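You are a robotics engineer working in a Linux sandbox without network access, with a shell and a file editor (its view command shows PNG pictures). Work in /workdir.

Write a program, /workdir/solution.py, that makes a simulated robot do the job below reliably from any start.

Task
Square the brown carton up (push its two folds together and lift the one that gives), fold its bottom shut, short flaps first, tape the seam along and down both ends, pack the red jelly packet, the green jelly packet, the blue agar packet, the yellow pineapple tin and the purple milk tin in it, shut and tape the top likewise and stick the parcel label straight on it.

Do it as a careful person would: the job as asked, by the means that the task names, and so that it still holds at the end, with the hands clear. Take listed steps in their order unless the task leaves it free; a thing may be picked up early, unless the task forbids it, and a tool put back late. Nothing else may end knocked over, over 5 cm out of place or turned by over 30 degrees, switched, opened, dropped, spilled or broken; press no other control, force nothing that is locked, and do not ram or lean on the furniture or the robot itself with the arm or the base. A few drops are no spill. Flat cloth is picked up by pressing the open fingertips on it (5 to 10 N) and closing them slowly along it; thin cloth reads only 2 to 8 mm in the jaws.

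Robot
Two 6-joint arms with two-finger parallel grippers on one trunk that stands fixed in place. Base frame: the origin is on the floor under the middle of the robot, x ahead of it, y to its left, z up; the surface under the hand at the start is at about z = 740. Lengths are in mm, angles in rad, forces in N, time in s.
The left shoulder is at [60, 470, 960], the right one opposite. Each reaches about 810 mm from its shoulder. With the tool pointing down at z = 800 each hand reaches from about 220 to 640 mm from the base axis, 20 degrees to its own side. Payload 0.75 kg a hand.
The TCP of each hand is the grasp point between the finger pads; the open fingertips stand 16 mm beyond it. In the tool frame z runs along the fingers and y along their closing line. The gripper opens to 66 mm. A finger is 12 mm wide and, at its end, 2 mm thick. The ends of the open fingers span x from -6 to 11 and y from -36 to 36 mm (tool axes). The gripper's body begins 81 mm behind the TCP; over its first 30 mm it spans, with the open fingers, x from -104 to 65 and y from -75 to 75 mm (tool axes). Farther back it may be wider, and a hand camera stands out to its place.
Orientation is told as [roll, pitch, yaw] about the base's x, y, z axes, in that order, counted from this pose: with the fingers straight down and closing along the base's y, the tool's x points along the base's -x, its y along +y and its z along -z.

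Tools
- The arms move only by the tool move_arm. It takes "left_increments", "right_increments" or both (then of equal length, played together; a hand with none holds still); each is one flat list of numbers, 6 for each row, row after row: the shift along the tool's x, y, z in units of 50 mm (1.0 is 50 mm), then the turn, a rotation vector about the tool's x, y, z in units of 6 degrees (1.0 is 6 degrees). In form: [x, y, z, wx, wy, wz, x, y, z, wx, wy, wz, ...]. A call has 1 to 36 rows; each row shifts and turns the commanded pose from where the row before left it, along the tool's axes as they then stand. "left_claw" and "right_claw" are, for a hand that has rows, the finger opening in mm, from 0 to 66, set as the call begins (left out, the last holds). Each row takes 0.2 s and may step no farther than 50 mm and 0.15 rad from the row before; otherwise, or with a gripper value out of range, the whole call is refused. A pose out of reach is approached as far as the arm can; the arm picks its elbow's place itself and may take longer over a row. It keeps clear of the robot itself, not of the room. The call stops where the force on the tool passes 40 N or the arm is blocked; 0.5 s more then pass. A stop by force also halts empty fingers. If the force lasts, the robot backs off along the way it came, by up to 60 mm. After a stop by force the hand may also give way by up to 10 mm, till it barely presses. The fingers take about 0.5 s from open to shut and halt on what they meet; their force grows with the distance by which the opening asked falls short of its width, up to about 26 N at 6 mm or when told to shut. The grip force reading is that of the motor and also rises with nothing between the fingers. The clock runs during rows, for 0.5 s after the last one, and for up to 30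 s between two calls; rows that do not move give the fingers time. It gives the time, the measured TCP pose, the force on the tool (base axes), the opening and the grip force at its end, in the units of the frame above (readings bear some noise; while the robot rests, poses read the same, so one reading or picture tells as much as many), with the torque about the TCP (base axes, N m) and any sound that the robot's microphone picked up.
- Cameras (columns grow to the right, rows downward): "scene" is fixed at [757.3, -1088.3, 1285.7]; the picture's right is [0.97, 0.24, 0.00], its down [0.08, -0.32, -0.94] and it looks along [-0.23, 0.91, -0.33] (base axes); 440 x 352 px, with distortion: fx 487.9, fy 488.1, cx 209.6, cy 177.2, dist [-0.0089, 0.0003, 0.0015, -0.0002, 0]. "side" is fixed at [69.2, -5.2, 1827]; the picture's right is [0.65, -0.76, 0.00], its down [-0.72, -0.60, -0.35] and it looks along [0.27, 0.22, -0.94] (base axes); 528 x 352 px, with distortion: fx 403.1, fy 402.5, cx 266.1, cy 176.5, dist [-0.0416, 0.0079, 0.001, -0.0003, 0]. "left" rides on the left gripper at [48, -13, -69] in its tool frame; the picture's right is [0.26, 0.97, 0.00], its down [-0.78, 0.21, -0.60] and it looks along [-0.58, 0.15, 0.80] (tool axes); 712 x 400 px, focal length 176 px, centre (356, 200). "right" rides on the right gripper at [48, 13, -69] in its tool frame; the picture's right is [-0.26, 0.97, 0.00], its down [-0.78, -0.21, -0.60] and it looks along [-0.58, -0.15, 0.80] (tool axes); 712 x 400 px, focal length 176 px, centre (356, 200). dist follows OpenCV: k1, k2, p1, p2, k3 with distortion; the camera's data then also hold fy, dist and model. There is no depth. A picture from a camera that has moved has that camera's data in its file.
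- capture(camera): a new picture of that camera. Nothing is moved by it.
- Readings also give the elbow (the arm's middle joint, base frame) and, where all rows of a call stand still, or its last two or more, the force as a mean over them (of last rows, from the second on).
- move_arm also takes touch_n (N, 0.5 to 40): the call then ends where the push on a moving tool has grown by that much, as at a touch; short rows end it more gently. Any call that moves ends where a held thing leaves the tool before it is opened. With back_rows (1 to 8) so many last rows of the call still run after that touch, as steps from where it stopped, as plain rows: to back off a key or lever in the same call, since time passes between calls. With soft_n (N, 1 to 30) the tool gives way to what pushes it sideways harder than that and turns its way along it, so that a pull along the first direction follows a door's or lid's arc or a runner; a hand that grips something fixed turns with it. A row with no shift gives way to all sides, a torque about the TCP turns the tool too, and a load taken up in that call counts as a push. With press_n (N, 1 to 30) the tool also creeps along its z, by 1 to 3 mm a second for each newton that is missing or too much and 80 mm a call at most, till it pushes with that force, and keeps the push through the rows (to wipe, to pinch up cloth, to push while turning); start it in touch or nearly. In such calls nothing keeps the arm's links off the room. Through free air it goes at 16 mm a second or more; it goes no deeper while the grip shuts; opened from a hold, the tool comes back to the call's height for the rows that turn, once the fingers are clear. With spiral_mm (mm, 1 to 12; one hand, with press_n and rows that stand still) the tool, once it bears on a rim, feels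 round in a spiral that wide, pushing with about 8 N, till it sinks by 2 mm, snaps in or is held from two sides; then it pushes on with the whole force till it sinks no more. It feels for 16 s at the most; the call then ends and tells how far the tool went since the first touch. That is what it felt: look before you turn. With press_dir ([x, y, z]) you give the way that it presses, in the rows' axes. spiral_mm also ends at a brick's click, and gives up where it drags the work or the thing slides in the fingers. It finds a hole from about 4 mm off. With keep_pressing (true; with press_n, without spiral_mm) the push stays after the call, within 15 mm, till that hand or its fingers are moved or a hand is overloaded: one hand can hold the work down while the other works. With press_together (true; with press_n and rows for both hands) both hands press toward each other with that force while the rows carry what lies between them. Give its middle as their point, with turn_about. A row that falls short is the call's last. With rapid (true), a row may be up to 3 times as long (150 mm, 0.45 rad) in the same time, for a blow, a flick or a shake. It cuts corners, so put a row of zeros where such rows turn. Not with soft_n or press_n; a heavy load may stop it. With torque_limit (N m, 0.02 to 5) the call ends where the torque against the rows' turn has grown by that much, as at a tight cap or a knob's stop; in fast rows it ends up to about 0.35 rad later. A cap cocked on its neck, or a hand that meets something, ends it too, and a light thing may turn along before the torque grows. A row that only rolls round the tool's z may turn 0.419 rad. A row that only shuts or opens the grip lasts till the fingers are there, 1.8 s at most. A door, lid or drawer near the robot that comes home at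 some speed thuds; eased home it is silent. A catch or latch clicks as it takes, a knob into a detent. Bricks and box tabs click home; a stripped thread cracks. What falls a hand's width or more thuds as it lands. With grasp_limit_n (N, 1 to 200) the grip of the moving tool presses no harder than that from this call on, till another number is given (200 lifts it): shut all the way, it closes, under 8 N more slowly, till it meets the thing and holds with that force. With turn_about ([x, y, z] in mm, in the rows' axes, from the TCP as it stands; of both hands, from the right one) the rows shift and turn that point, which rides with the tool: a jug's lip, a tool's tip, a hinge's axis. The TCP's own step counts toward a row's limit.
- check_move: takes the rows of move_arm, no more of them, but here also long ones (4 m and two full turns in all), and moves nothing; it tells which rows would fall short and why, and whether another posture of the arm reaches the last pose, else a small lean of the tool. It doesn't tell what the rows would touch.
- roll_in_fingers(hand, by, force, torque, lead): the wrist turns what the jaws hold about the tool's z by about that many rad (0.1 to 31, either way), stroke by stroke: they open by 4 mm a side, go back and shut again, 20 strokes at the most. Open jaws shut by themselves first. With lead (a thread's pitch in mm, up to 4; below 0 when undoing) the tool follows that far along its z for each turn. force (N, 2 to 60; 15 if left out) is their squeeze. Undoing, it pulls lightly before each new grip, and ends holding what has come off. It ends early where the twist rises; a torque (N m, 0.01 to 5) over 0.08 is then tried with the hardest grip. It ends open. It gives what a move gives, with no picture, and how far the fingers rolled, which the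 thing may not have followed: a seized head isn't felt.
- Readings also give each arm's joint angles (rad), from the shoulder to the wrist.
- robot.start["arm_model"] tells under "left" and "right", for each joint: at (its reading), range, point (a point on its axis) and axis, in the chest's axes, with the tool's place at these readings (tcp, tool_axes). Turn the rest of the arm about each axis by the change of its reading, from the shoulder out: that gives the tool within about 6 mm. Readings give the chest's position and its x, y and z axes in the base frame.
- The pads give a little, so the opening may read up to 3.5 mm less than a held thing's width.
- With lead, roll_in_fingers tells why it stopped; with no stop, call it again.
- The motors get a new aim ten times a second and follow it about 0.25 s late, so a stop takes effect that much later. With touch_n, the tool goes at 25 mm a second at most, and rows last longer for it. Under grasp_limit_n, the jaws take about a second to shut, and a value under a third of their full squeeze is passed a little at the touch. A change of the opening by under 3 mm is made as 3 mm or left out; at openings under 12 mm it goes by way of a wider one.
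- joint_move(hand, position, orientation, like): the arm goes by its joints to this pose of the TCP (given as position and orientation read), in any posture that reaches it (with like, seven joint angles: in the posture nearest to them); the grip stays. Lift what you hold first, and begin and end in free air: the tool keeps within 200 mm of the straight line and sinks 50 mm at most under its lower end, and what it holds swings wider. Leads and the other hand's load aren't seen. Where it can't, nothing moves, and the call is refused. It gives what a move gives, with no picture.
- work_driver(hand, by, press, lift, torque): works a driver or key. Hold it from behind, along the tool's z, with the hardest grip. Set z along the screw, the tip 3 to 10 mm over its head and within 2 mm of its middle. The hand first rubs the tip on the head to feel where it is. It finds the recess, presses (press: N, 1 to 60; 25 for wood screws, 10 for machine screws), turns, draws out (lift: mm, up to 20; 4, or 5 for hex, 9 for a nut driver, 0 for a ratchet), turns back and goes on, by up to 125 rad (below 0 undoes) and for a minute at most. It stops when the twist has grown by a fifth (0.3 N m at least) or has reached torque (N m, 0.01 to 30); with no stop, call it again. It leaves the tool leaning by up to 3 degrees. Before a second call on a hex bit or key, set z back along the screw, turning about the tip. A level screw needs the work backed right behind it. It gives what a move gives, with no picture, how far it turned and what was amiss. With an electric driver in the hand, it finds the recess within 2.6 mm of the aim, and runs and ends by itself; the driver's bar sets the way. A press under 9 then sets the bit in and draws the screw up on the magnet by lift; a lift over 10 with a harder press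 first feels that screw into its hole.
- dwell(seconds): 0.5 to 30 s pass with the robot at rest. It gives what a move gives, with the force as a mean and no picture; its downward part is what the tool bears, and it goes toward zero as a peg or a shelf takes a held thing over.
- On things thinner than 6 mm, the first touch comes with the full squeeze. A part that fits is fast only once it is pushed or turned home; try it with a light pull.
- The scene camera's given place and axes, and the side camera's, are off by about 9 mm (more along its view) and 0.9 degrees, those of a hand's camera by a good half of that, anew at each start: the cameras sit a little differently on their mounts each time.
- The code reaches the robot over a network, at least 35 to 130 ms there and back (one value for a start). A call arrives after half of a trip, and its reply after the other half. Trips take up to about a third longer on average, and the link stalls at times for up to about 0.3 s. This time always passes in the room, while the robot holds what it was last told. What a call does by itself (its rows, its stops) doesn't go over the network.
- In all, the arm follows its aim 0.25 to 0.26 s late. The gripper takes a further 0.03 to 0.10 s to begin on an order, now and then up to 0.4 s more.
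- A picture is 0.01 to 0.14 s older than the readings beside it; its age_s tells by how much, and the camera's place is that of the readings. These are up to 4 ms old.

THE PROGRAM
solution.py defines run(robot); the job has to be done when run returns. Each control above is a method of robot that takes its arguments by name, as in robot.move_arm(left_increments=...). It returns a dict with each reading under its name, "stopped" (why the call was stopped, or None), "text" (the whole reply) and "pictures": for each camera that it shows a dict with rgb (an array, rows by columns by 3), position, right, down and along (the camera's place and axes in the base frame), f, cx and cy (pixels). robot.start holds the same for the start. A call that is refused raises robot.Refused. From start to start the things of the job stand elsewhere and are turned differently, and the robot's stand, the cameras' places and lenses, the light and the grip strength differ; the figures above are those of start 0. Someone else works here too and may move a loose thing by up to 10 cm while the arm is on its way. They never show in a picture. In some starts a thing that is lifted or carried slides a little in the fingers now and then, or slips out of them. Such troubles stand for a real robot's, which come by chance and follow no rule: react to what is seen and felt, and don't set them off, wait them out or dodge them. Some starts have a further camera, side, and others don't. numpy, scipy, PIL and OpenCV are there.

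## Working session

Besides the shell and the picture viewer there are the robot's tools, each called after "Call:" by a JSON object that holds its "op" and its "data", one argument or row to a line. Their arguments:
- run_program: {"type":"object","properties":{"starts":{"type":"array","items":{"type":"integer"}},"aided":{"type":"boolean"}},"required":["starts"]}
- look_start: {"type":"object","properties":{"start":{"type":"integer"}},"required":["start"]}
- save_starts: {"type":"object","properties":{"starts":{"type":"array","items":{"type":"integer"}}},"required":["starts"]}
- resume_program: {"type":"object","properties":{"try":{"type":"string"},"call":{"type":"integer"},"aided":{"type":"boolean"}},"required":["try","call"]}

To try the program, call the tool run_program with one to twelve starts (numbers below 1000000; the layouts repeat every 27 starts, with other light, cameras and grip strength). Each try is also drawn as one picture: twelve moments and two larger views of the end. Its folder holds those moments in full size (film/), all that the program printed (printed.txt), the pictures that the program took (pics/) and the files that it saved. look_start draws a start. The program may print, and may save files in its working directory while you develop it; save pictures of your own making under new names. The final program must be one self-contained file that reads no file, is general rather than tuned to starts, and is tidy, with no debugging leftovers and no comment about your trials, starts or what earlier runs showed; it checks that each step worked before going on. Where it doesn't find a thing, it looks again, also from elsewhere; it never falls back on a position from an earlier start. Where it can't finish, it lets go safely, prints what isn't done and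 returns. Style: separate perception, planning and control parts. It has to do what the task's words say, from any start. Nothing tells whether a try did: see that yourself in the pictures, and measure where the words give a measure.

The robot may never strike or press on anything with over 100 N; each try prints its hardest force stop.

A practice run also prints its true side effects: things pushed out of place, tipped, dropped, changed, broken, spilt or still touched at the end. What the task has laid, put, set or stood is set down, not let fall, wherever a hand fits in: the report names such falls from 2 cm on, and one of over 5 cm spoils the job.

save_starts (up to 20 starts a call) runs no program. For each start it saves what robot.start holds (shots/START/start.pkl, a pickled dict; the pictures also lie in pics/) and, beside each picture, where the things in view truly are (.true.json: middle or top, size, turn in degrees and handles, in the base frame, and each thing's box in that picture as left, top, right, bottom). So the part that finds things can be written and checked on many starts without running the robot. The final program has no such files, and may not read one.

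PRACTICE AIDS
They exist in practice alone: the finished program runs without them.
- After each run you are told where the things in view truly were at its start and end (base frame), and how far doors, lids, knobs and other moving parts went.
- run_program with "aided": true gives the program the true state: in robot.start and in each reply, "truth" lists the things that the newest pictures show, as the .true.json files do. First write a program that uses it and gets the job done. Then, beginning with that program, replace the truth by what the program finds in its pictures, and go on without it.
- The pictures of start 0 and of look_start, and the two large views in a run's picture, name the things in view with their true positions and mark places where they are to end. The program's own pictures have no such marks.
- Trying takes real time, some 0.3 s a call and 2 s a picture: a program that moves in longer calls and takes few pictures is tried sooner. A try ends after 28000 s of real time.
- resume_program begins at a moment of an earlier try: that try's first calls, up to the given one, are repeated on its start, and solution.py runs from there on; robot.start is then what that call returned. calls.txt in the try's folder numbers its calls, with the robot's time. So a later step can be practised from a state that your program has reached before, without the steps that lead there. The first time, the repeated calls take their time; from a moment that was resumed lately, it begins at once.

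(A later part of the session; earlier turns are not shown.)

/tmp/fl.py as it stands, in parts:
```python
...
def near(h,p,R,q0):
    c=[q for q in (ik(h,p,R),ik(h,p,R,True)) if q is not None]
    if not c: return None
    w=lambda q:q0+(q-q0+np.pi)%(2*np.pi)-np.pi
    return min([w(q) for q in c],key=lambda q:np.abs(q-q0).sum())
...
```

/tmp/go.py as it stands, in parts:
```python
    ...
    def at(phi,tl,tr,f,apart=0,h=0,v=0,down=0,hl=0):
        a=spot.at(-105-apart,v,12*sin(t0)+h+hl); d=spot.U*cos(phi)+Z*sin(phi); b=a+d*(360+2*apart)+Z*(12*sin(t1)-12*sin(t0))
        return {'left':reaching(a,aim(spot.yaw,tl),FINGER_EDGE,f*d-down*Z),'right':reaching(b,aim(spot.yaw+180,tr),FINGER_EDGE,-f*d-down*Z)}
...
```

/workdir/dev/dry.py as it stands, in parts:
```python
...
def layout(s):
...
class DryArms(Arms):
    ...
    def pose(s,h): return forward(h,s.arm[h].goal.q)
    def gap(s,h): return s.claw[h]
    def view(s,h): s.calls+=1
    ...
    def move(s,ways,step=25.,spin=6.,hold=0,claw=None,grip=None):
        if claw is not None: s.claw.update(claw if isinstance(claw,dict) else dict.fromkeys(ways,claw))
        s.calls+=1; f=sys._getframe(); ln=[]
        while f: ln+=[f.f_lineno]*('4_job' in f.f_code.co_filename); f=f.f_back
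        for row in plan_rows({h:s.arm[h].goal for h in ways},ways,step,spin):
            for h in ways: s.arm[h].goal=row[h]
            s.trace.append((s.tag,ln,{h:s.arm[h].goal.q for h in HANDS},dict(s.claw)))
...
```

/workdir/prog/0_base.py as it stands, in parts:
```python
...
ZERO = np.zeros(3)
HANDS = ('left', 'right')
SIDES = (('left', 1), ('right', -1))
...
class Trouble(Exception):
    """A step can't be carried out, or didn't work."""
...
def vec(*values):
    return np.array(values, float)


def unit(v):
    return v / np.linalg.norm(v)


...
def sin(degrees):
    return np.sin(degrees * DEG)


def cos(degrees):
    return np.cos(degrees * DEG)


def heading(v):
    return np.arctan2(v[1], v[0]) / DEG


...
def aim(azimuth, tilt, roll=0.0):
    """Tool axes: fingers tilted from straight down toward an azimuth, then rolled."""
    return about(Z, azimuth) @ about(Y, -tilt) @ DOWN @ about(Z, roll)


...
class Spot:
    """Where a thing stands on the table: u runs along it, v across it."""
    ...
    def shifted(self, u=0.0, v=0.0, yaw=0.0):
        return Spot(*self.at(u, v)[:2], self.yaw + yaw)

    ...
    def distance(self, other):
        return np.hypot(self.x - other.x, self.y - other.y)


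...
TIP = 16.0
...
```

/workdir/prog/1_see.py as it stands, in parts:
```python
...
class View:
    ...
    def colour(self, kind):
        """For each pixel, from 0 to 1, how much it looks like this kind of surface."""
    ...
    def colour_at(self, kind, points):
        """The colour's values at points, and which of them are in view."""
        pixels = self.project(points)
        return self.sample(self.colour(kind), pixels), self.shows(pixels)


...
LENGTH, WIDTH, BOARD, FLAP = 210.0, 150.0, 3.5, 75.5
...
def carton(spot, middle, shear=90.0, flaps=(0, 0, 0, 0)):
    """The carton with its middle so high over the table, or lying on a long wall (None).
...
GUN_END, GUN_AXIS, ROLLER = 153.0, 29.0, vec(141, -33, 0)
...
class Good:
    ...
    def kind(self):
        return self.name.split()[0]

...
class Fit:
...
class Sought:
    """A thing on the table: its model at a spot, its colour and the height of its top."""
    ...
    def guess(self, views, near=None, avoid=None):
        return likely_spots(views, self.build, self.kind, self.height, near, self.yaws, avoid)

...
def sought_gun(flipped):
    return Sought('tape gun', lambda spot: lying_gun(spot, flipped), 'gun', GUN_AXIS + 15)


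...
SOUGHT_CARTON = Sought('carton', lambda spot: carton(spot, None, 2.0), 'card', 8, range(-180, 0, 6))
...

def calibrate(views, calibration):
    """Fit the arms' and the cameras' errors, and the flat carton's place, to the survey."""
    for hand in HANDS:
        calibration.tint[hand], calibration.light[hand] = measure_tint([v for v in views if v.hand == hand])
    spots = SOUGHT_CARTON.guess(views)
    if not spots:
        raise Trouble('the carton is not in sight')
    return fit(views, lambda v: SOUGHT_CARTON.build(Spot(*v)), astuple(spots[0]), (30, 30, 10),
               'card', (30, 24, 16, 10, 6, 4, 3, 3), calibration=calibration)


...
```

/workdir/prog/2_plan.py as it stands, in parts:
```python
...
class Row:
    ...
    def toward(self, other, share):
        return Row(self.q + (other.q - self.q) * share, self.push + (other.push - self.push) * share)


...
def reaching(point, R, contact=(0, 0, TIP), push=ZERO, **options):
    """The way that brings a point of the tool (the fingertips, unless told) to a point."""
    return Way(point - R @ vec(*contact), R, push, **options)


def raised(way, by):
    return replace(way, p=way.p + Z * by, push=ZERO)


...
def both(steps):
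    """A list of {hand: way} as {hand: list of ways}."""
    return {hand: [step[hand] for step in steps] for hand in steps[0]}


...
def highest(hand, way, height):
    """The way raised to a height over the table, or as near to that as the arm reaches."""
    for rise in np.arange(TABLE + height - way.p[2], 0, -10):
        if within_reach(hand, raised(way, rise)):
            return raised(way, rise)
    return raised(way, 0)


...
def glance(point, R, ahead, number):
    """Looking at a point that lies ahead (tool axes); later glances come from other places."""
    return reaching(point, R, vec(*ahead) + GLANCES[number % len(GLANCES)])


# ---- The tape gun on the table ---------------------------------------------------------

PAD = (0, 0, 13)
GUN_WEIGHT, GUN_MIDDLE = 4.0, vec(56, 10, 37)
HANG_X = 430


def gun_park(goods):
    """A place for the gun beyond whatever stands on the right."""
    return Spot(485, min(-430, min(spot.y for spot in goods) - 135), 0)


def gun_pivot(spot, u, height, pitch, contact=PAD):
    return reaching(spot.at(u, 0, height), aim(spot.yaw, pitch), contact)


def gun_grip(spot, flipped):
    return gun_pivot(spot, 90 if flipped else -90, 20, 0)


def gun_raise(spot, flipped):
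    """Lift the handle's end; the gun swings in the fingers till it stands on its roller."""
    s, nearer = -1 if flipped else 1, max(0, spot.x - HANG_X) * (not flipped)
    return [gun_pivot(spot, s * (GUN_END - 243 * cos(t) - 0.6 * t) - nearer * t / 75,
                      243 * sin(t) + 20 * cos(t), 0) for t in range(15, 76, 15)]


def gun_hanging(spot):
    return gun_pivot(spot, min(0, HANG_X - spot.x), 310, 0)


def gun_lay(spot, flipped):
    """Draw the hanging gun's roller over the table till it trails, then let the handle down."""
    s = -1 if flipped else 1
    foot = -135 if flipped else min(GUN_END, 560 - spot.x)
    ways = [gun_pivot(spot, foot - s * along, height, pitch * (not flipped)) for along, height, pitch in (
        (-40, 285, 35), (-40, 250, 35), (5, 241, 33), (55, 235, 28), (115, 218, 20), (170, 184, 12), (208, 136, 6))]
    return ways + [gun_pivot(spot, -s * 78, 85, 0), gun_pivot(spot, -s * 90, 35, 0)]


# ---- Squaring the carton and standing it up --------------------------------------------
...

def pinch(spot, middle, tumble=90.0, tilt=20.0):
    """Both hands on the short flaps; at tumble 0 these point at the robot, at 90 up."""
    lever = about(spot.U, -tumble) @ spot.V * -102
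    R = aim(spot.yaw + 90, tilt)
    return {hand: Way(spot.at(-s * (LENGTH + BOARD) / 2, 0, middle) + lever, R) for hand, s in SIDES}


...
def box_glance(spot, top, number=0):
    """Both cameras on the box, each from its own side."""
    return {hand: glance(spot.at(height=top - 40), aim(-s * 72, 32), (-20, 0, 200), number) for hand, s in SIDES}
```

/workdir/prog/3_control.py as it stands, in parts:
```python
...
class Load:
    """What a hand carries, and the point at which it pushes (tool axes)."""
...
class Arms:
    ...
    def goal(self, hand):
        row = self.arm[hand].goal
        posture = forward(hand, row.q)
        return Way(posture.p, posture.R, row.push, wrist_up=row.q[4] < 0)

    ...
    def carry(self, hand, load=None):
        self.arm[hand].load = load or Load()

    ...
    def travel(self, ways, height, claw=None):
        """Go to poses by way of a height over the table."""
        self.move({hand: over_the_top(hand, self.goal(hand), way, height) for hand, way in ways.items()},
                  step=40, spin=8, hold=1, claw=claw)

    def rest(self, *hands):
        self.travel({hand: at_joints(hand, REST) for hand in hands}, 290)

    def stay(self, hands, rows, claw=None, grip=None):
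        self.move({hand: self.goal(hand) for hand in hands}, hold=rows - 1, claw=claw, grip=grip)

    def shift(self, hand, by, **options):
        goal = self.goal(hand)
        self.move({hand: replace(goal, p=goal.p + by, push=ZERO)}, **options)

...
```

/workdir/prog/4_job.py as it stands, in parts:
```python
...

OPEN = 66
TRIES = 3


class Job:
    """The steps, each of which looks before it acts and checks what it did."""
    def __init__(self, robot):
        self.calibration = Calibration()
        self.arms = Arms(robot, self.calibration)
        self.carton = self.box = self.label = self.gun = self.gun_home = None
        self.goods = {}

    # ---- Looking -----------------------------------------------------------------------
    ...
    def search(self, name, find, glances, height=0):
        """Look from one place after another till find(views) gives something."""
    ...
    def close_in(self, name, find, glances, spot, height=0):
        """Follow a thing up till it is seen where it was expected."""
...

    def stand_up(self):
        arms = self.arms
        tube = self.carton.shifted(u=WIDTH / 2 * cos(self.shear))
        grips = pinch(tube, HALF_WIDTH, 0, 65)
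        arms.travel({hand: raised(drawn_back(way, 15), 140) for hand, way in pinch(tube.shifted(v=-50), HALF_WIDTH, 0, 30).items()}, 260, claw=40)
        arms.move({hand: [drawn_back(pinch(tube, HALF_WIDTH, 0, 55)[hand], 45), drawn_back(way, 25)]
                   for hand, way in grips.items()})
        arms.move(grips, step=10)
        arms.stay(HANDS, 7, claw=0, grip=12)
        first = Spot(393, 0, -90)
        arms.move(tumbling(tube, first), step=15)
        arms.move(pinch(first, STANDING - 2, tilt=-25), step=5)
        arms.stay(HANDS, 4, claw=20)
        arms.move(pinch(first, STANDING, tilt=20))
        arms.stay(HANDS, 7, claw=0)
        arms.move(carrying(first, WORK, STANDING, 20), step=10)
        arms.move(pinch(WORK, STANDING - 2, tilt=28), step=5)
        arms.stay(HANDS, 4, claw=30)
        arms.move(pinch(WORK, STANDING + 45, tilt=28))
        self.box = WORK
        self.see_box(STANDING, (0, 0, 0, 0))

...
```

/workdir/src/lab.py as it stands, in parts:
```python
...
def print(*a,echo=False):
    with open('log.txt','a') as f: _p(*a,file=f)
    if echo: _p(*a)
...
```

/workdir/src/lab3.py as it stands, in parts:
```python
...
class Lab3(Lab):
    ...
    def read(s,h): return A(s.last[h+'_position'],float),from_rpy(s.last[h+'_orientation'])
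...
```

```bash
cd /workdir; cat dev/dry.py dev/dryjob.py; for f in p2 p3 p4 l2 l3; do echo "=== $f"; cat exp/$f.py; done
```

```text
"""Plays the job on a perfect robot with nominal perception, for reach and clearance."""
exec(open('/workdir/dev/lib.py').read())
def layout(s):
    T={}
    for f in glob.glob(f'/workdir/shots/{s}/pics/*.true.json'):
        d=json.load(open(f)); d=d if isinstance(d,list) else d.get('things',d)
        for t in d: T[t['name']]=t
    S=lambda t,dy=0:Spot(*t['centre'][:2],t['yaw']+dy)
    tin=S(T['purple milk tin']); y0=min(range(-365,-160,50),key=lambda y:abs(y-130-tin.y))
    return dict(goods={g:replace(S(T[g.name]),yaw=0) if g.lid else S(T[g.name]) for g in GOODS},label=S(T['parcel label'],90),
        gun=Spot(510 if tin.x>415 else 460,y0,10).shifted(v=-17),carton=S(T['brown carton']) if 'brown carton' in T else Spot(460,y0+335,-90))
class DryArms(Arms):
    def __init__(s,cal):
        s.arm={h:Arm(h,cal) for h in HANDS}; s.trace=[]; s.tag=''; s.sounds=[]; s.claw=dict.fromkeys(HANDS,66); s.calls=0
        for h in HANDS: s.arm[h].goal=Row(REST*(MIRROR if h=='left' else 1),ZERO)
    def pose(s,h): return forward(h,s.arm[h].goal.q)
    def gap(s,h): return s.claw[h]
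    def view(s,h): s.calls+=1
    def wait(s,t): pass
    def move(s,ways,step=25.,spin=6.,hold=0,claw=None,grip=None):
        if claw is not None: s.claw.update(claw if isinstance(claw,dict) else dict.fromkeys(ways,claw))
        s.calls+=1; f=sys._getframe(); ln=[]
        while f: ln+=[f.f_lineno]*('4_job' in f.f_code.co_filename); f=f.f_back
        for row in plan_rows({h:s.arm[h].goal for h in ways},ways,step,spin):
            for h in ways: s.arm[h].goal=row[h]
            s.trace.append((s.tag,ln,{h:s.arm[h].goal.q for h in HANDS},dict(s.claw)))
exec(open('/workdir/dev/dryjob.py').read())
def hull(g):
    f=[(x,y*(g/2+t),z) for x in(-6,6) for y in(-1,1) for z,t in((16,2),(0,8),(-20,20),(-40,28))]
    return np.array(f+[(x,y,z) for x in(-30,0,30) for y in(-75,0,75) for z in(-81,-110)]+[(-104,y,z) for y in(-30,30) for z in(-85,-130)]+[(65,y,z) for y in(-30,30) for z in(-62,-110)]+[(x,y,z) for x in(-35,35) for y in(-35,35) for z in(-160,-220)],float)
def clear(job,L):
    out={}
    for tag,n,q,claw in job.arms.trace:
        P={h:forward(h,q[h]) for h in HANDS}; H={h:hull(claw[h])@P[h].R.T+P[h].p for h in HANDS}
        def note(k,v):
            if v<out.get((tag,k),(1e9,))[0]: out[tag,k]=(v,n)
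        note('hands',np.linalg.norm(H['left'][:,None]-H['right'],axis=2).min()-10)
        for h in HANDS:
            note(h[0]+' reach',590-np.linalg.norm(P[h].pivots[3]-SHOULDER[h]))
            def boxd(S,half,top): d=np.abs((H[h]-S.at())@about(Z,S.yaw)-[0,0,top/2])-[*half,top/2]; return (np.linalg.norm(np.maximum(d,0),axis=1)+np.minimum(d.max(1),0)).min()
            if 'label' not in tag: note(h[0]+' feeder',boxd(L['label'].shifted(u=12),(72,60),76))
            if tag in BEFORE:
                for g,S in L['goods'].items(): note(h[0]+' '+g.kind,boxd(S,(g.length/2,g.width/2),g.height))
            note(h[0]+' leaflet',(668+(H[h][:,2]-740)*.36-H[h][:,0])[H[h][:,2]<1015].min(initial=999))
            note(h[0]+' platform',boxd(Spot(100,0,0),(100,600),120))
    return out
if __name__=='__main__':
    worst={}
    for s in range(27):
        L=layout(s); job=DryJob(L)
        for name in sys.argv[1].split():
            job.arms.tag=name
            try: getattr(job,name)()
            except Trouble as e:
                import traceback; fr=[f for f in traceback.extract_tb(e.__traceback__) if '4_job' in f.filename]
                print(s,name,e,[f.lineno for f in fr]); break
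        for k,(v,n) in clear(job,L).items():
            if v<worst.get(k,(1e9,))[0]: worst[k]=(v,s,n)
    for k,v in worst.items():
        if v[0]<15: print(k,'%.0f layout %d line %s'%v)
    print('calls',job.arms.calls,'rows',len(job.arms.trace))
BEFORE='park_gun bring_carton square stand_up fold_bottom tape_bottom turn_box splay'.split()
def find_box(views,guess,middle,flaps=(0,0,0,0),*a,**k): return Fit(np.r_[astuple(guess),90,flaps],ZERO,1,99)
Sought.find=lambda s,views,near:near
def best_fit(views,build,guesses,*a,**k): return Fit(np.array(list(guesses)[0],float),ZERO,1,99)
class DryJob(Job):
    def __init__(s,L):
        globals()['Arms']=lambda r,c:DryArms(c); Job.__init__(s,None); s.__dict__.update(L); s.goods=dict(s.goods)
    def holds_gun(s): return True
    def look(s,ways,height=0):
        try: return Job.look(s,ways,height)
        except Unreachable as e: print('   look:',s.arms.tag,e); raise
=== p2
DRY=False
def job(robot):
    L=resume(robot,61,199)
    C=A([403.5,2,0.]); yaw=-47; U,V=box(yaw)
    T={'red':(299,198,-99,30,50),'green':(414,221,-92,30,50),'blue':(407,323,-88,24,42),'yellow':(320,332,-90,36,52),'purple':(369,-496,70,34,48)}
    cells=[('purple','right',-4,15,25,0,743.5),('red','left',60,29,28,15,747),('green','left',60,-29,28,-15,747),('blue','left',-64,-26,8,-8,747),('yellow','left',-68,28,8,15,747)]
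    for n,h,u,v,tilt,lean,floor in cells:
        x,y,az,H,W=T[n]; R=aim(az,tilt); p=A([x,y,740+H-1.])
        L.move(**{h:[(L.des[h][0]*[1,1,0]+1000*Z,L.des[h][1]),(p+200*Z,R),(p+45*Z,R)],h+'_claw':66},step=40,turn=.14)
        L.move(**{h:(p,R)},step=12); L.claw(h,0,n=7,grasp_limit_n=10); L.load[h]=1
        Q=rv(lean*D*U)@aim(yaw+(90 if h=='right' else 0),tilt); mid=R.T@A([0,0,1-H/2])
        q=C+u*U+v*V+(floor+H/2+W/2*np.sin(abs(lean)*D)+5)*Z-Q@mid
        L.move(**{h:[(p+30*Z,R),(p*[1,1,0]+950*Z,R),(q*[1,1,0]+950*Z,Q),(q+50*Z,Q)]},step=30,turn=.12)
        L.move(**{h:(q,Q)},step=10); L.look('scene',h)
        L.load[h]=0; L.claw(h,W+6,n=3)
        L.move(**{h:[(q-30*Q[:,2],Q),(q*[1,1,0]+950*Z,Q)]},step=20); L.look(h)
        print([(k[:6],B@(A(t['centre'])-C),t['yaw'],t['tilt']) for k,t in L.seen.items() if 'packet' in k or ' tin' in k for B in [A([U,V,Z])] if np.linalg.norm((A(t['centre'])-C)[:2])<120])
        if h=='right': L.move(right=((350,-300,1000),aim(40,10)))
=== p3
DRY=False
def job(robot):
    L=resume(robot,63,250)
    C=A([403,0.5,0.]); yaw=-48; U,V=box(yaw)
    L.move(left=((300,200,1000),aim(-60,20)))
    T={'purple':(305,-537,-30,34,48)}
    for n,h,u,v,tilt,lean,floor in [('purple','right',-6,15,0,15,743.5)]:
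        x,y,az,H,W=T[n]; R=aim(az,tilt); p=A([x,y,740+H-1.])
        L.move(**{h:[(p+200*Z,R),(p+45*Z,R)],h+'_claw':66},step=40,turn=.14)
        L.move(**{h:(p,R)},step=12); L.claw(h,0,n=7,grasp_limit_n=10); L.load[h]=1
        Q=rv(lean*D*U)@aim(yaw,tilt); mid=R.T@A([0,0,1-H/2])
        q=C+u*U+v*V+(floor+H/2+W/2*np.sin(abs(lean)*D)+5)*Z-Q@mid
        L.move(**{h:[(p+30*Z,R),(p*[1,1,0]+950*Z,R),(q*[1,1,0]+950*Z,Q),(q+50*Z,Q)]},step=30,turn=.12)
        L.move(**{h:(q,Q)},step=10)
        L.load[h]=0; L.claw(h,W+6,n=3)
        L.move(**{h:[(q-30*Q[:,2],Q),(q*[1,1,0]+950*Z,Q)]},step=20); L.look(h)
        print([(k[:6],B@(A(t['centre'])-C),t['yaw'],t['tilt']) for k,t in L.seen.items() if 'packet' in k or ' tin' in k for B in [A([U,V,Z])] if np.linalg.norm((A(t['centre'])-C)[:2])<120])
    def tip(u,v,z,az,tilt,F=(0,0,0)): R=aim(az,tilt); return (C+u*U+v*V+z*Z-R@A([0,0,16]),R,F[0]*U+F[1]*V+F[2]*Z)
    rs=lambda u,z,v=-35:tip(u-33,v,z,yaw+90,22)
    ls=lambda u,z,tilt=45:tip(-u,25,z,-90,tilt)
    L.move(left=[ls(200,950,35),ls(195,850)],right=[rs(195,950),rs(190,852)],left_claw=4,right_claw=66); L.look('scene')
    def arc(ph,r,t): c,s=np.cos(ph*D),np.sin(ph*D); return 107-r*s+t*c,828+r*c+t*s
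    L.move(left=[ls(*arc(ph,60,6)) for ph in (-60,-45,-30,-15,0)],right=[rs(*x) for x in ((176,852),(162,866),(146,878),(128,885),(109,888))],step=10); L.look('scene')
    L.move(left=[ls(*arc(ph,r,6)) for ph,r in ((20,58),(40,54),(60,48),(80,42),(100,38))],right=[rs(*arc(ph,60,2)) for ph in (5,10,15,20,25)],step=10); L.look('scene')
    L.move(right=[rs(*arc(ph,62,2)) for ph in (45,65,85)]+[rs(33,833),rs(33,824)],step=10); L.look('scene','right')
    L.move(left=[ls(72,880),ls(120,950),tip(-30,170,950,-90,45),tip(0,165,855,-90,45)],step=20); L.look('scene','right')
    def arl(ph,r,t): c,s=np.cos(ph*D),np.sin(ph*D); return 76.5-r*s+t*c,831+r*c+t*s
    def lt(ph): f=np.interp(ph,[-60,0,88],[0,3,6]); return tip(-10,*arl(ph,55,7),-90,45,(0,-f*np.cos(ph*D),-f*np.sin(ph*D)))
    L.move(left=[lt(ph) for ph in (-60,-45,-30,-15,0,15,30)],step=8); L.look('scene')
    L.move(left=[lt(ph) for ph in (50,70,90)],step=8); L.look('scene','right')
    L.move(right=[rs(33,900),tip(20,-170,950,90,45),tip(0,-165,855,90,45)],step=20); L.look('scene')
    def rt(ph): f=np.interp(ph,[-60,0,88],[0,3,6]); v,z=arl(ph,55,7); return tip(10,-v,z,90,45,(0,f*np.cos(ph*D),-f*np.sin(ph*D)))
    L.move(right=[rt(ph) for ph in (-60,-45,-30,-15,0,15,30,50,70,90)],right_claw=4,step=8); L.look('scene')
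    L.wait(4)
    L.move(left=[tip(-10,30,875,-90,45),tip(-30,30,925,-90,45)],right=[tip(10,-30,875,90,45),tip(60,-120,945,90,45)],step=10); L.look('scene')
    L.move(left=tip(40,0,910,-90,45),left_claw=62)
    L.move(left=[tip(40,0,875,-90,45,(0,0,-3)),tip(40,0,837,-90,45,(0,0,-15))],step=6); L.look('scene','left')
=== p4
DRY=False
def job(robot):
    L=resume(robot,64,259)
    def where(yaw0=-47):
        L.look('scene')
        if DRY: return A([403,0,0.]),yaw0,*box(yaw0)
        t=L.truth['brown carton']; U,V=box(t['yaw']); C=A([*t['centre'][:2],0])-76.5*V; print(C,t['yaw']); return C,t['yaw'],U,V
    C,yaw,U,V=where()
    def tip(u,v,z,az,tilt,F=(0,0,0),lean=0): R=rv(lean*D*V)@aim(az,tilt); return (C+u*U+v*V+z*Z-R@A([0,0,16]),R,F[0]*U+F[1]*V+F[2]*Z)
    def arc(ph,r,t,hinge=107,z=828): c,s=np.cos(ph*D),np.sin(ph*D); return hinge-r*s+t*c,z+r*c+t*s
    def sf(u,z,F=(0,0)): return {h:tip(-s*u,0,z,-s*90,50,(s*F[0],0,F[1])) for h,s in (('left',1),('right',-1))}
    L.move(**path([sf(190,950),sf(195,848)]),left_claw=4,right_claw=4)
    def sa(ph,r): f=np.interp(ph,[-60,0,90],[0,1.5,2]); return sf(*arc(ph,r,6),(f*np.cos(ph*D),-f*np.sin(ph*D)))
    L.move(**path([sa(ph,62) for ph in (-65,-45,-30,-15,0)]),step=10); L.look('scene')
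    L.move(**path([sa(ph,r) for ph,r in ((20,60),(40,56),(60,52),(80,48),(100,46),(112,44))]),step=10); L.look('scene'); L.wait(2)
    L.move(left=sa(97,40)['left'],right=[sf(66,840)['right'],sf(80,900)['right']],step=15); C,yaw,U,V=where()
    rs=lambda u,z,v=-35:tip(u-33,v,z,yaw+90,22)
    L.move(right=[rs(60,900),rs(52,865)],right_claw=66); L.look('right')
    L.move(right=[rs(46,845),rs(35,832),rs(33,824)],step=8); L.look('scene','right')
    L.move(left=[sf(75,850)['left'],sf(110,930)['left'],tip(-30,170,950,-90,45),tip(0,165,855,-90,45)],step=20); L.look('scene','right')
    def lt(ph): f=np.interp(ph,[-60,0,88],[0,2.5,6]); return tip(-10,*arc(ph,55,7,76.5,831),-90,45,(0,-f*np.cos(ph*D),-f*np.sin(ph*D)))
    L.move(left=[lt(ph) for ph in (-60,-45,-30,-15,0,15,30)],step=8); L.look('scene')
    L.move(left=[lt(ph) for ph in (50,70,90)]+[(*lt(90)[:2],-14*Z)],step=8); L.look('scene','right')
    L.move(right=[rs(33,900),tip(20,-170,950,90,45)],step=20)
    L.move(right=tip(0,-165,855,90,45),right_claw=4); L.look('scene')
    def rt(ph): f=np.interp(ph,[-60,0,88],[0,2.5,6]); v,z=arc(ph,55,7,76.5,831); return tip(10,-v,z,90,45,(0,f*np.cos(ph*D),-f*np.sin(ph*D)))
    L.move(right=[rt(ph) for ph in (-60,-45,-30,-15,0,15,30,50,70,90)],step=8); L.look('scene')
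    L.wait(4)
    L.move(left=[tip(-10,30,875,-90,45),tip(-30,30,925,-90,45)],right=[tip(10,-30,875,90,45),tip(60,-120,945,90,45)],step=10); C,yaw,U,V=where()
    L.move(left=tip(40,0,910,-90,45),left_claw=62)
    L.move(left=[tip(40,0,875,-90,45,(0,0,-3)),tip(40,0,837,-90,45,(0,0,-15))],step=6); L.look('scene','left')
=== l2
DRY=False
def job(robot):
    L=resume(robot,69,346); L.load['right']=4; L.com['right']=A([56,10,37.])
    G=A([460,-365,740.]); a,b=box(10); G=G-17*b
    def piv(x,z,pitch,d=-5): R=aim(10,pitch); return (G+x*a+z*Z-R@A([0,0,d]),R)
    L.move(right=[piv(-141,260,53),piv(-141,232,53)])
    L.load['right']=2
    L.move(right=[piv(-141+211*np.cos(t*D),12+211*np.sin(t*D)+14*np.cos(t*D),max(0,t-37)) for t in (88,75,60,45,30,15,5,1)],step=15)
    L.load['right']=0
    L.claw('right',55,n=4); L.by('right',Z*60); gunpose(L)
    if not DRY:
        g=L.truth['red tape gun']; print(g); G=A([*g['centre'][:2],740])-17*b
    L.move(right=piv(90,33,0,13),step=10); L.claw('right',0,n=8,grasp_limit_n=200)
    L.load['right']=2
    L.move(right=[piv(-153+243*np.cos(t*D)+t*.6,243*np.sin(t*D)+20*np.cos(t*D),0,13) for t in (15,30,45,60,75)],step=15)
    L.load['right']=4
    G=A([460,-365,740.])-17*b
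    L.move(right=[piv(0,275,0,13),piv(60,275,36,13)]); gunpose(L)
    L.load['right']=2
    L.move(right=[piv(153-243*np.cos(t*D)+25*np.sin(t*D),243*np.sin(t*D)+33*np.cos(t*D),36*(t/70)**2,13) for t in (68,55,40,25,12,0)],step=15); gunpose(L)
    L.load['right']=0
    L.claw('right',55,n=4); L.by('right',Z*150); gunpose(L)
    if not DRY: print(L.truth['red tape gun'])
    c=A([583,287,815.]); e,f=box(-15); R=aim(-15,70,90)
    L.swing('left',c-120*e+35*Z,R,True,left_claw=24); L.look('left')
    L.move(left=(c-45*e-R@A([0,0,16])+2*Z,R),step=8); L.look('left','scene')
    L.claw('left',0,n=8,grasp_limit_n=200); L.look('left','scene')
    L.by('left',-30*e+10*Z,step=5); L.look('left','scene')
    L.by('left',-70*e+30*Z,step=8); L.look('left','scene')
    print(L.truth.get('parcel label'))
    L.by('left',-20*e+60*Z,step=8); L.look('left','scene')
    print(L.truth.get('parcel label'))
=== l3
DRY=False
def job(robot):
    L=resume(robot,71,378)
    C=A([414,11,0.]); yaw=-46; U,V=box(yaw); v=-32
    def lab(): 
        L.look('scene'); t=L.seen.get('parcel label')
        if t: d=A(t['centre'])-C; print('   label u %.1f v %.1f z %.1f'%(d@U,d@V,d[2]),t['yaw'],t['tilt'],t['foot_top_z'])
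    def tip(u,z,tilt): R=aim(yaw,tilt,90); return (C+u*U+v*V+z*Z-R@A([0,0,16]),R)
    def rt(u,v,z,f=0): R=aim(60,20); return (C+u*U+v*V+z*Z-R@A([0,0,16]),R,-f*Z)
    L.move(left=[tip(-26,915,70)],right=[rt(120,-100,1000)],right_claw=0); lab(); L.look('left')
    L.move(left=[tip(-26,893,70)],step=5); lab()
    L.move(left=[tip(-32,875,68)],step=5); lab()
    L.move(left=[tip(-40,858,65)],step=5); lab()
    L.move(left=[tip(-44,841,62)],step=5); lab(); L.look('left')
    L.move(right=[rt(30,v,900),rt(30,v,845)]); L.move(right=rt(30,v,833,8),step=4); lab(); L.look('right')
    L.move(right=rt(5,v,833,8),step=4); lab()
    L.move(left=[tip(-44,848,62)],left_claw=12,hold=3); lab(); L.look('left')
    L.move(left=[tip(-80,852,62)],step=5); lab()
    L.move(left=[tip(-130,900,62)],step=15); lab(); L.look('left')
    L.move(right=[rt(-52,v,833,8)],step=6); lab()
    L.move(right=[rt(-52,v,850),rt(0,v,950)],step=16); lab(); L.look('right')
```

```bash
cd /workdir; cat exp/l4.py; python3 - <<'E'
import re
p='prog/2_plan.py'; s=open(p).read()
a=s.index('# ---- The tape gun on the table'); b=s.index('def pinch(')
s=s[:a]+'''# ---- The tape gun on the table ---------------------------------------------------------

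GUN_WEIGHT, GUN_MIDDLE = 4.0, vec(56, 10, 37)
PAD, PAD_HEIGHT = vec(0, 0, 9), 24.0
END_GRIP, TAPE_GRIP = 90.0, 60.0
GUN_TILT, TAPE_LIFT = 53.0, 45.0


def gun_park(goods):
    """A place for the gun beyond whatever stands on the right."""
    return Spot(485, min(-430, min(spot.y for spot in goods) - 135), 0)


def gun_held(spot, flipped, grip, rise=0.0, pitch=0.0, nearer=0.0, pad=PAD_HEIGHT):
    """The fingers on the handle, so far from the gun's middle, which is raised about its roller.

    pitch leans the fingers toward the roller; nearer draws the gun along toward the robot.
    """
    s, lever = -1 if flipped else 1, GUN_END + grip
    u = s * (GUN_END - lever * cos(rise) + pad * sin(rise)) - nearer
    return reaching(spot.at(u, 0, lever * sin(rise) + pad * cos(rise)), aim(spot.yaw, s * pitch), PAD)


def gun_raising(spot, flipped):
    """The gun swings in the fingers till it nearly stands on its roller."""
    nearer = -30 if flipped else spot.x - 400
    return [gun_held(spot, flipped, END_GRIP, 65 * k, 15 * k, nearer * k) for k in (0.2, 0.4, 0.6, 0.8, 1)]


def gun_laying(spot, flipped):
    """The reverse of raising: the roller touches down first and is drawn to its place."""
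    nearer = 25 if flipped else max(-25, spot.x - 415)
    return [gun_held(spot, flipped, END_GRIP, rise, 35 * rise / 65, nearer * share, 2 * GUN_AXIS - PAD_HEIGHT)
            for rise, share in ((65, 1), (55, 0.95), (42, 0.9), (28, 0.85), (14, 0.7), (5, 0), (-0.7, 0))]


# ---- Squaring the carton and standing it up --------------------------------------------

CORNER, FINGER_WIDTH = vec(-6, 0, TIP), 12.0
POKES = ((17, 46), (24, 40), (12, 50))
WORK = Spot(405, 0, -48)


def free_stretch(goods):
    """The y of the nearest goods on the right and on the left of the carton."""
    ys = [spot.y for spot in goods]
    return max([-500] + [y for y in ys if y < -100]), min([400] + [y for y in ys if y > 0])


def squaring_place(goods):
    """Where both arms reach the flat carton's folds and both hands clear the goods."""
    right, left = free_stretch(goods)
    return Spot(430, np.clip((right + 410 + left - 266) / 2, -70, 120), -90)


def tube_place(goods):
    return Spot(465, np.clip(free_stretch(goods)[1] - 270, -80, 0), -90)


def pressing_flat(spot, height, push=ZERO):
    """The fingertips on top of the flat carton."""
    return {hand: reaching(spot.at(u, -35, height), aim(spot.yaw + 90 - s * 90, 24), push=push)
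            for (hand, s), u in zip(SIDES, (-50, 190))}


def dragging(start, end):
    steps = []
    for share in (0.02, 0.25, 0.5, 0.75, 1):
        now, ahead = (pressing_flat(start.toward(end, k), 10) for k in (share, share + 0.01))
        steps.append({hand: replace(way, push=1.5 * unit(ahead[hand].p - way.p) - 4 * Z) for hand, way in now.items()})
    return both(steps)


def squeezing(a, b, tilts, squeeze, apart=0.0):
    """A corner of the left fingertips at a and one of the right at b, pushing toward each other."""
    line = unit(b - a)
    return {hand: reaching(point - s * apart * line, aim(heading(s * line), tilt), CORNER, s * squeeze * line)
            for (hand, s), point, tilt in zip(SIDES, (a, b), tilts)}


def flat_folds(spot, poke, squeeze, lifted=0.0, apart=0.0):
    """The flat carton between the hands; it gives most easily when poked between its layers."""
    left, right = (FINGER_WIDTH * sin(tilt) for tilt in poke)
    a = spot.at(-LENGTH / 2, 0, left + 55 * lifted)
    b = spot.at(LENGTH / 2 + WIDTH - 6 * lifted ** 2, 0, right + 118 * lifted)
    return squeezing(a, b, (poke[0] + 18 * lifted, poke[1] - 12 * lifted), squeeze, apart)


def open_folds(spot, shear, tipped, squeeze, apart=0.0):
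    """The opened carton between the hands, tipped up about its lower right crease."""
    crease, rise = spot.at(LENGTH / 2, 0, BOARD + 4), shear - tipped
    a = crease + LENGTH * (Z * sin(tipped) - spot.U * cos(tipped))
    b = crease + WIDTH * (Z * sin(rise) + spot.U * cos(rise))
    return squeezing(a, b, (max(35, rise - 38), 32), squeeze, apart)


def overbending(start, end, most):
    """Card springs back, so it is bent well past square and then let out again."""
    states = ((70, 20, 5), (90, 30, 5), (115, 44, 5), (most, most - 86, 5),
              (most - 15, most - 101, 4), (110, 24, 3), (98, 12, 2), (90, 3, 1))
    return both([open_folds(start.toward(end, min(1, n / 2)), *state) for n, state in enumerate(states)])


'''+s[b:]
open(p,'w').write(s)

p='prog/4_job.py'; s=open(p).read()
a=s.index('    # ---- The tape gun on the table'); b=s.index('    def stand_up(')
s=s[:a]+'''    def repeat(self, failure, attempt):
        """Call attempt(number) till it succeeds."""
        for number in range(TRIES):
            try:
                if attempt(number):
                    return
            except Stopped:
                self.back_off()
        raise Trouble(failure)

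    def back_off(self):
        for hand in HANDS:
            self.arms.carry(hand)
        self.arms.stay(HANDS, 4, claw=OPEN)
        self.arms.move({hand: highest(hand, self.arms.goal(hand), 260) for hand in HANDS}, step=15)

    # ---- The tape gun on the table -----------------------------------------------------

    def see_gun(self):
        def find(views, spot):
            found = find_gun(views, spot, self.flipped)
            if found:
                self.flipped = found[1]
                return found[0]

        def glances(spot, number):
            return {'right': glance(spot.at(95 if self.flipped else -75, 0, GUN_AXIS), aim(spot.yaw, 0), (0, 0, 90), number)}
        self.gun = self.close_in('tape gun', find, glances, self.gun, 200)

    def holds_gun(self):
        return 15 < self.arms.gap('right') < 27

    def grasp_gun(self, grip):
        """Take the handle lightly, so that the gun can swing in the fingers."""
        way = gun_held(self.gun, self.flipped, grip)
        self.arms.move({'right': raised(way, 45)}, claw=52)
        self.arms.move({'right': way}, step=10)
        self.arms.stay(['right'], 9, claw=0, grip=LIGHT)
        self.arms.carry('right', Load(GUN_WEIGHT / 3))
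        return self.holds_gun()

    def release_gun(self):
        self.arms.carry('right')
        self.arms.stay(['right'], 4, claw=55)
        self.arms.shift('right', Z * 60)

    def turn_gun_over(self, flipped, target):
        """Turn the gun end over end and lay it at target."""
        def attempt(number):
            if self.flipped != flipped and self.grasp_gun(END_GRIP):
                raising, laying = gun_raising(self.gun, self.flipped), gun_laying(target, flipped)
                arms.move({'right': raising}, step=15)
                arms.stay(['right'], 3, claw=0, grip=FIRM)
                arms.carry('right', Load(GUN_WEIGHT))
                arms.move({'right': [raised(raising[-1], 55), raised(laying[0], 55), laying[0]]}, step=20)
                arms.carry('right', Load(GUN_WEIGHT / 3))
                arms.move({'right': laying[1:]}, step=15, claw=0, grip=LIGHT)
                self.gun, self.flipped = target, flipped
            self.release_gun()
            self.see_gun()
            return self.flipped == flipped
        arms = self.arms
        self.repeat('the tape gun cannot be turned over', attempt)

    def park_gun(self):
        self.see_gun()
        self.gun_home = self.gun
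        self.turn_gun_over(True, gun_park(self.goods.values()))
        self.arms.rest('right')

    # ---- Setting the carton up ---------------------------------------------------------

    def see_lying(self):
        def find(views):
            return find_lying(views, self.carton, self.shear)
        middle = self.carton.shifted(u=WIDTH / 2 * cos(self.shear))
        top = 40 + 0.8 * WIDTH * sin(self.shear)
        found = self.search('carton', find, lambda n: box_glance(middle, top, n), 260)
        self.carton, self.shear = found.spot, found.values[3]

    def bring_carton(self):
        arms = self.arms
        place = squaring_place(self.goods.values())
        for _ in range(TRIES + 1):
            self.see_lying()
            if self.carton.distance(place) < 20 and abs(self.carton.yaw - place.yaw) < 8:
                return
            arms.travel(pressing_flat(self.carton, 40), 160, claw=40)
            arms.move(pressing_flat(self.carton, 10, -4 * Z), step=8, hold=1)
            arms.move(dragging(self.carton, place), step=10, spin=3)
            arms.move({hand: [replace(way, push=-2 * Z), raised(way, 40)]
                       for hand, way in pressing_flat(place, 10).items()}, step=12)
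            self.carton = place
        raise Trouble('the carton cannot be brought within reach')

    def span(self):
        left, right = (self.arms.pose(hand) for hand in HANDS)
        return np.linalg.norm(left.p + left.R @ CORNER - right.p - right.R @ CORNER)

    def break_open(self, poke, near):
        """Lift the flat carton by its folds and push them together till it gives."""
        arms, spot = self.arms, self.carton
        arms.travel({hand: raised(way, 40) for hand, way in flat_folds(spot, poke, 0, apart=14).items()}, 160, claw=56)
        arms.move(flat_folds(spot, poke, 0, apart=14), step=8)
        arms.move(both([flat_folds(spot, poke, 3), flat_folds(spot, poke, 8)]), step=5, hold=2)
        arms.move(both([flat_folds(spot.toward(near, k), poke, 8, k) for k in (0.1, 0.4, 0.7, 1)]), step=10, hold=1)
        flat = LENGTH + WIDTH
        if self.span() > flat - 14:
            for squeeze in range(11, 30, 2):
                arms.move(flat_folds(near, poke, squeeze, 1), hold=1)
                if self.span() < flat - 16:
                    return True
        arms.move(both([flat_folds(near.toward(spot, 1 - k), poke, 7, k) for k in (1, 0.6, 0.3, 0)]), step=10)
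        arms.move(flat_folds(spot, poke, 0, apart=14), step=8)
        return False

    def square(self):
        def attempt(number):
            if self.shear < 15:
                self.bring_carton()
            for hand in HANDS:
                arms.carry(hand, Load(contact=CORNER))
            start = self.carton
            if self.shear < 15:
                start = replace(start, x=385)
                held = self.break_open(POKES[number % len(POKES)], start)
            else:
                arms.travel(open_folds(start, self.shear, 0, 0, 25), 220, claw=56)
                arms.move(open_folds(start, self.shear, 0, 4), step=6)
                held = True
            if held:
                arms.move(overbending(start, place, 144 + 3 * number), step=8)
                arms.move(open_folds(place, 90, 3, 0, 25), step=6)
                self.carton, self.shear = place, 88
            for hand in HANDS:
                arms.carry(hand)
            self.see_lying()
            return abs(self.shear - 90) < 9
        arms, place = self.arms, tube_place(self.goods.values())
        self.repeat('the carton does not square up', attempt)

'''+s[b:]
s=s.replace("OPEN = 66\nTRIES = 3","OPEN = 66\nLIGHT, FIRM = 12, 200\nTRIES = 3")
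s=s.replace("        self.goods = {}\n","        self.shear, self.flipped = 2.0, False\n        self.goods = {}\n",1)
open(p,'w').write(s)

p='prog/1_see.py'; s=open(p).read()
s=s.replace('''def calibrate(views''','''def find_gun(views, near, flipped):
    """The gun's spot and whether it lies flipped: unflipped, it shows its coloured hub."""
    for state in (False, True):
        spot = sought_gun(state).find(views, near.shifted(u=168 * (flipped - state)))
        if spot and (state or coloured_at(views, 'gun', spot.at(39, 27, GUN_AXIS + 26), 22) > 0.6):
            return spot, state
    return None


def coloured_at(views, kind, point, radius):
    """What share of a level ring round a point has the colour."""
    ring = np.array([point + radius * vec(cos(a), sin(a), 0) for a in range(0, 360, 20)])
    values = np.concatenate([value[shown] for value, shown in (view.colour_at(kind, ring) for view in views)])
    return (values > 0.5).mean() if len(values) else 0.0


def calibrate(views''')
s=s.replace('''def find_box(views''','''def find_lying(views, near, shear):
    """The carton on a long wall: values are that wall's spot and the shear."""
    guesses = [(*astuple(near), guess) for guess in (shear, 80, 55, 25)]
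    guesses += [(*astuple(spot), 2) for spot in SOUGHT_CARTON.guess(views, near)[:1]]
    return best_fit(views, lambda v: carton(Spot(*v[:3]), None, v[3]), guesses, (20, 20, 10, 15), 'card',
                    (24, 16, 10, 6, 4, 3), 0.7)


def find_box(views''')
open(p,'w').write(s)
E
cat > dev/dryjob.py <<'E'
BEFORE='park_gun bring_carton square stand_up fold_bottom tape_bottom turn_box splay'.split()
def find_box(views,guess,middle,flaps=(0,0,0,0),*a,**k): return Fit(np.r_[astuple(guess),90,flaps],ZERO,1,99)
def find_lying(views,near,shear): return Fit(np.r_[astuple(near),shear],ZERO,1,99)
def find_gun(views,near,flipped): return near,flipped
Sought.find=lambda s,views,near:near
def best_fit(views,build,guesses,*a,**k): return Fit(np.array(list(guesses)[0],float),ZERO,1,99)
class DryJob(Job):
    def __init__(s,L):
        globals()['Arms']=lambda r,c:DryArms(c); Job.__init__(s,None); s.__dict__.update(L); s.goods=dict(s.goods)
    def holds_gun(s): return True
    def span(s): return 360 if np.linalg.norm(s.arms.arm['left'].goal.push)<16 else 300
    def look(s,ways,height=0):
        try: return Job.look(s,ways,height)
        except Unreachable as e: print('   look:',s.arms.tag,e); raise
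E
python3 dev/dry.py "park_gun square stand_up"
```

```text
DRY=False
def job(robot):
    L=resume(robot,72,409)
    L.move(left=((330,260,1000),aim(-30,60,90)))
    L.swing('right',(640,-80,1040),aim(20,95),True,right_claw=66); L.look('right')
    L.move(right=((660,-110,1000),aim(20,95))); L.look('right')
    L.move(right=((640,-10,1000),aim(20,95))); L.look('right')
('park_gun', 'r reach') 7 layout 13 line [139]
('square', 'l feeder') -25 layout 9 line [203, 75, 210]
('square', 'l green') 1 layout 6 line [203, 75, 210]
('square', 'r purple') 7 layout 14 line [174, 196, 75, 210]
('square', 'r platform') 4 layout 15 line [159, 190, 75, 210]
('stand_up', 'l reach') 4 layout 0 line [222]
('stand_up', 'l platform') -2 layout 26 line [219]
('stand_up', 'r reach') 4 layout 0 line [222]
('stand_up', 'r platform') -2 layout 4 line [219]
calls 53 rows 360
```

```bash
cd /workdir; cat > /tmp/a.py <<'E'
src=open('dev/dry.py').read().split("if __name__")[0]; exec(src)
f=lambda s:'(%d,%d,%d)'%astuple(s)
for s in range(27):
    L=layout(s); print(s,'gun',f(L['gun']),'car',f(L['carton']),'lab',f(L['label']),*[g.kind[0]+f(v) for g,v in L['goods'].items()])
E
python3 /tmp/a.py
```

```text
0 gun (462,-181,10) car (460,170,-90) lab (558,443,-19) r(320,434,-92) g(415,393,-104) b(442,517,-71) y(337,554,0) p(399,-297,0)
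1 gun (462,-281,10) car (428,71,-84) lab (529,343,-7) r(325,339,-96) g(415,306,-100) b(400,415,-94) y(330,453,0) p(373,-392,0)
2 gun (462,-231,10) car (465,117,-72) lab (514,410,-1) r(325,335,-70) g(404,353,-93) b(434,491,-98) y(319,475,0) p(364,-342,0)
3 gun (512,-181,10) car (478,160,-92) lab (641,482,-17) r(360,413,-109) g(450,412,-94) b(478,533,-89) y(376,523,0) p(443,-298,0)
4 gun (462,-381,10) car (482,-19,-80) lab (577,294,-20) r(306,181,-79) g(397,225,-103) b(428,332,-68) y(312,337,0) p(370,-501,0)
5 gun (462,-331,10) car (460,20,-90) lab (560,298,-14) r(342,278,-88) g(411,265,-89) b(434,377,-83) y(330,401,0) p(351,-435,0)
6 gun (462,-331,10) car (436,23,-77) lab (555,304,24) r(348,277,-92) g(415,260,-90) b(434,402,-75) y(314,392,0) p(379,-428,0)
7 gun (462,-381,10) car (440,-13,-96) lab (583,287,-15) r(299,198,-99) g(414,221,-92) b(407,323,-88) y(320,332,0) p(369,-496,0)
8 gun (462,-331,10) car (447,39,-85) lab (529,260,19) r(329,239,-96) g(412,267,-89) b(386,404,-104) y(304,352,0) p(383,-430,0)
9 gun (462,-331,10) car (460,20,-90) lab (526,297,-11) r(331,286,-94) g(411,271,-94) b(436,370,-93) y(321,373,0) p(376,-450,0)
10 gun (512,-381,10) car (519,-29,-87) lab (574,285,-22) r(349,211,-87) g(462,190,-93) b(470,316,-99) y(366,337,0) p(429,-482,0)
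11 gun (462,-181,10) car (468,183,-89) lab (529,473,-13) r(332,435,-93) g(410,397,-83) b(422,554,-107) y(318,554,0) p(383,-297,0)
12 gun (512,-331,10) car (483,33,-91) lab (596,315,-25) r(393,280,-98) g(465,260,-90) b(460,370,-89) y(370,399,0) p(435,-427,0)
13 gun (462,-181,10) car (436,137,-117) lab (538,421,2) r(330,400,-103) g(414,395,-94) b(437,513,-77) y(344,551,0) p(359,-288,0)
14 gun (512,-231,10) car (503,132,-97) lab (626,399,-9) r(356,375,-89) g(440,334,-95) b(464,470,-95) y(394,461,0) p(453,-332,0)
15 gun (462,-181,10) car (445,183,-124) lab (524,481,-18) r(324,436,-102) g(408,388,-86) b(427,555,-81) y(338,532,0) p(359,-303,0)
16 gun (462,-281,10) car (460,70,-90) lab (538,374,15) r(325,286,-85) g(406,284,-99) b(422,434,-120) y(304,443,0) p(347,-398,0)
17 gun (462,-181,10) car (448,169,-100) lab (531,457,14) r(298,417,-104) g(392,399,-89) b(416,523,-105) y(336,528,0) p(347,-293,0)
18 gun (512,-181,10) car (497,183,-111) lab (577,463,14) r(362,437,-110) g(448,412,-86) b(477,529,-67) y(351,531,0) p(423,-285,0)
19 gun (462,-281,10) car (460,70,-90) lab (514,364,11) r(333,326,-85) g(413,301,-93) b(392,436,-84) y(299,446,0) p(395,-381,0)
20 gun (462,-231,10) car (475,131,-102) lab (553,422,-10) r(341,387,-102) g(415,360,-90) b(426,471,-73) y(315,492,0) p(403,-343,0)
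21 gun (462,-281,10) car (444,29,-118) lab (536,391,-17) r(339,282,-77) g(414,330,-87) b(436,435,-93) y(335,407,0) p(362,-395,0)
22 gun (462,-381,10) car (471,-35,-89) lab (568,245,13) r(324,194,-108) g(403,228,-87) b(424,354,-99) y(310,335,0) p(398,-493,0)
23 gun (462,-281,10) car (428,70,-86) lab (567,344,1) r(303,331,-79) g(401,318,-86) b(438,423,-76) y(339,431,0) p(405,-395,0)
24 gun (462,-231,10) car (448,79,-119) lab (555,366,24) r(298,365,-86) g(409,339,-87) b(414,461,-93) y(344,492,0) p(356,-336,0)
25 gun (462,-381,10) car (473,-40,-86) lab (558,215,-7) r(308,233,-90) g(408,226,-99) b(388,338,-81) y(314,324,0) p(371,-487,0)
26 gun (462,-331,10) car (476,39,-102) lab (550,277,-29) r(331,269,-101) g(411,234,-80) b(408,384,-123) y(322,401,0) p(372,-446,0)
```

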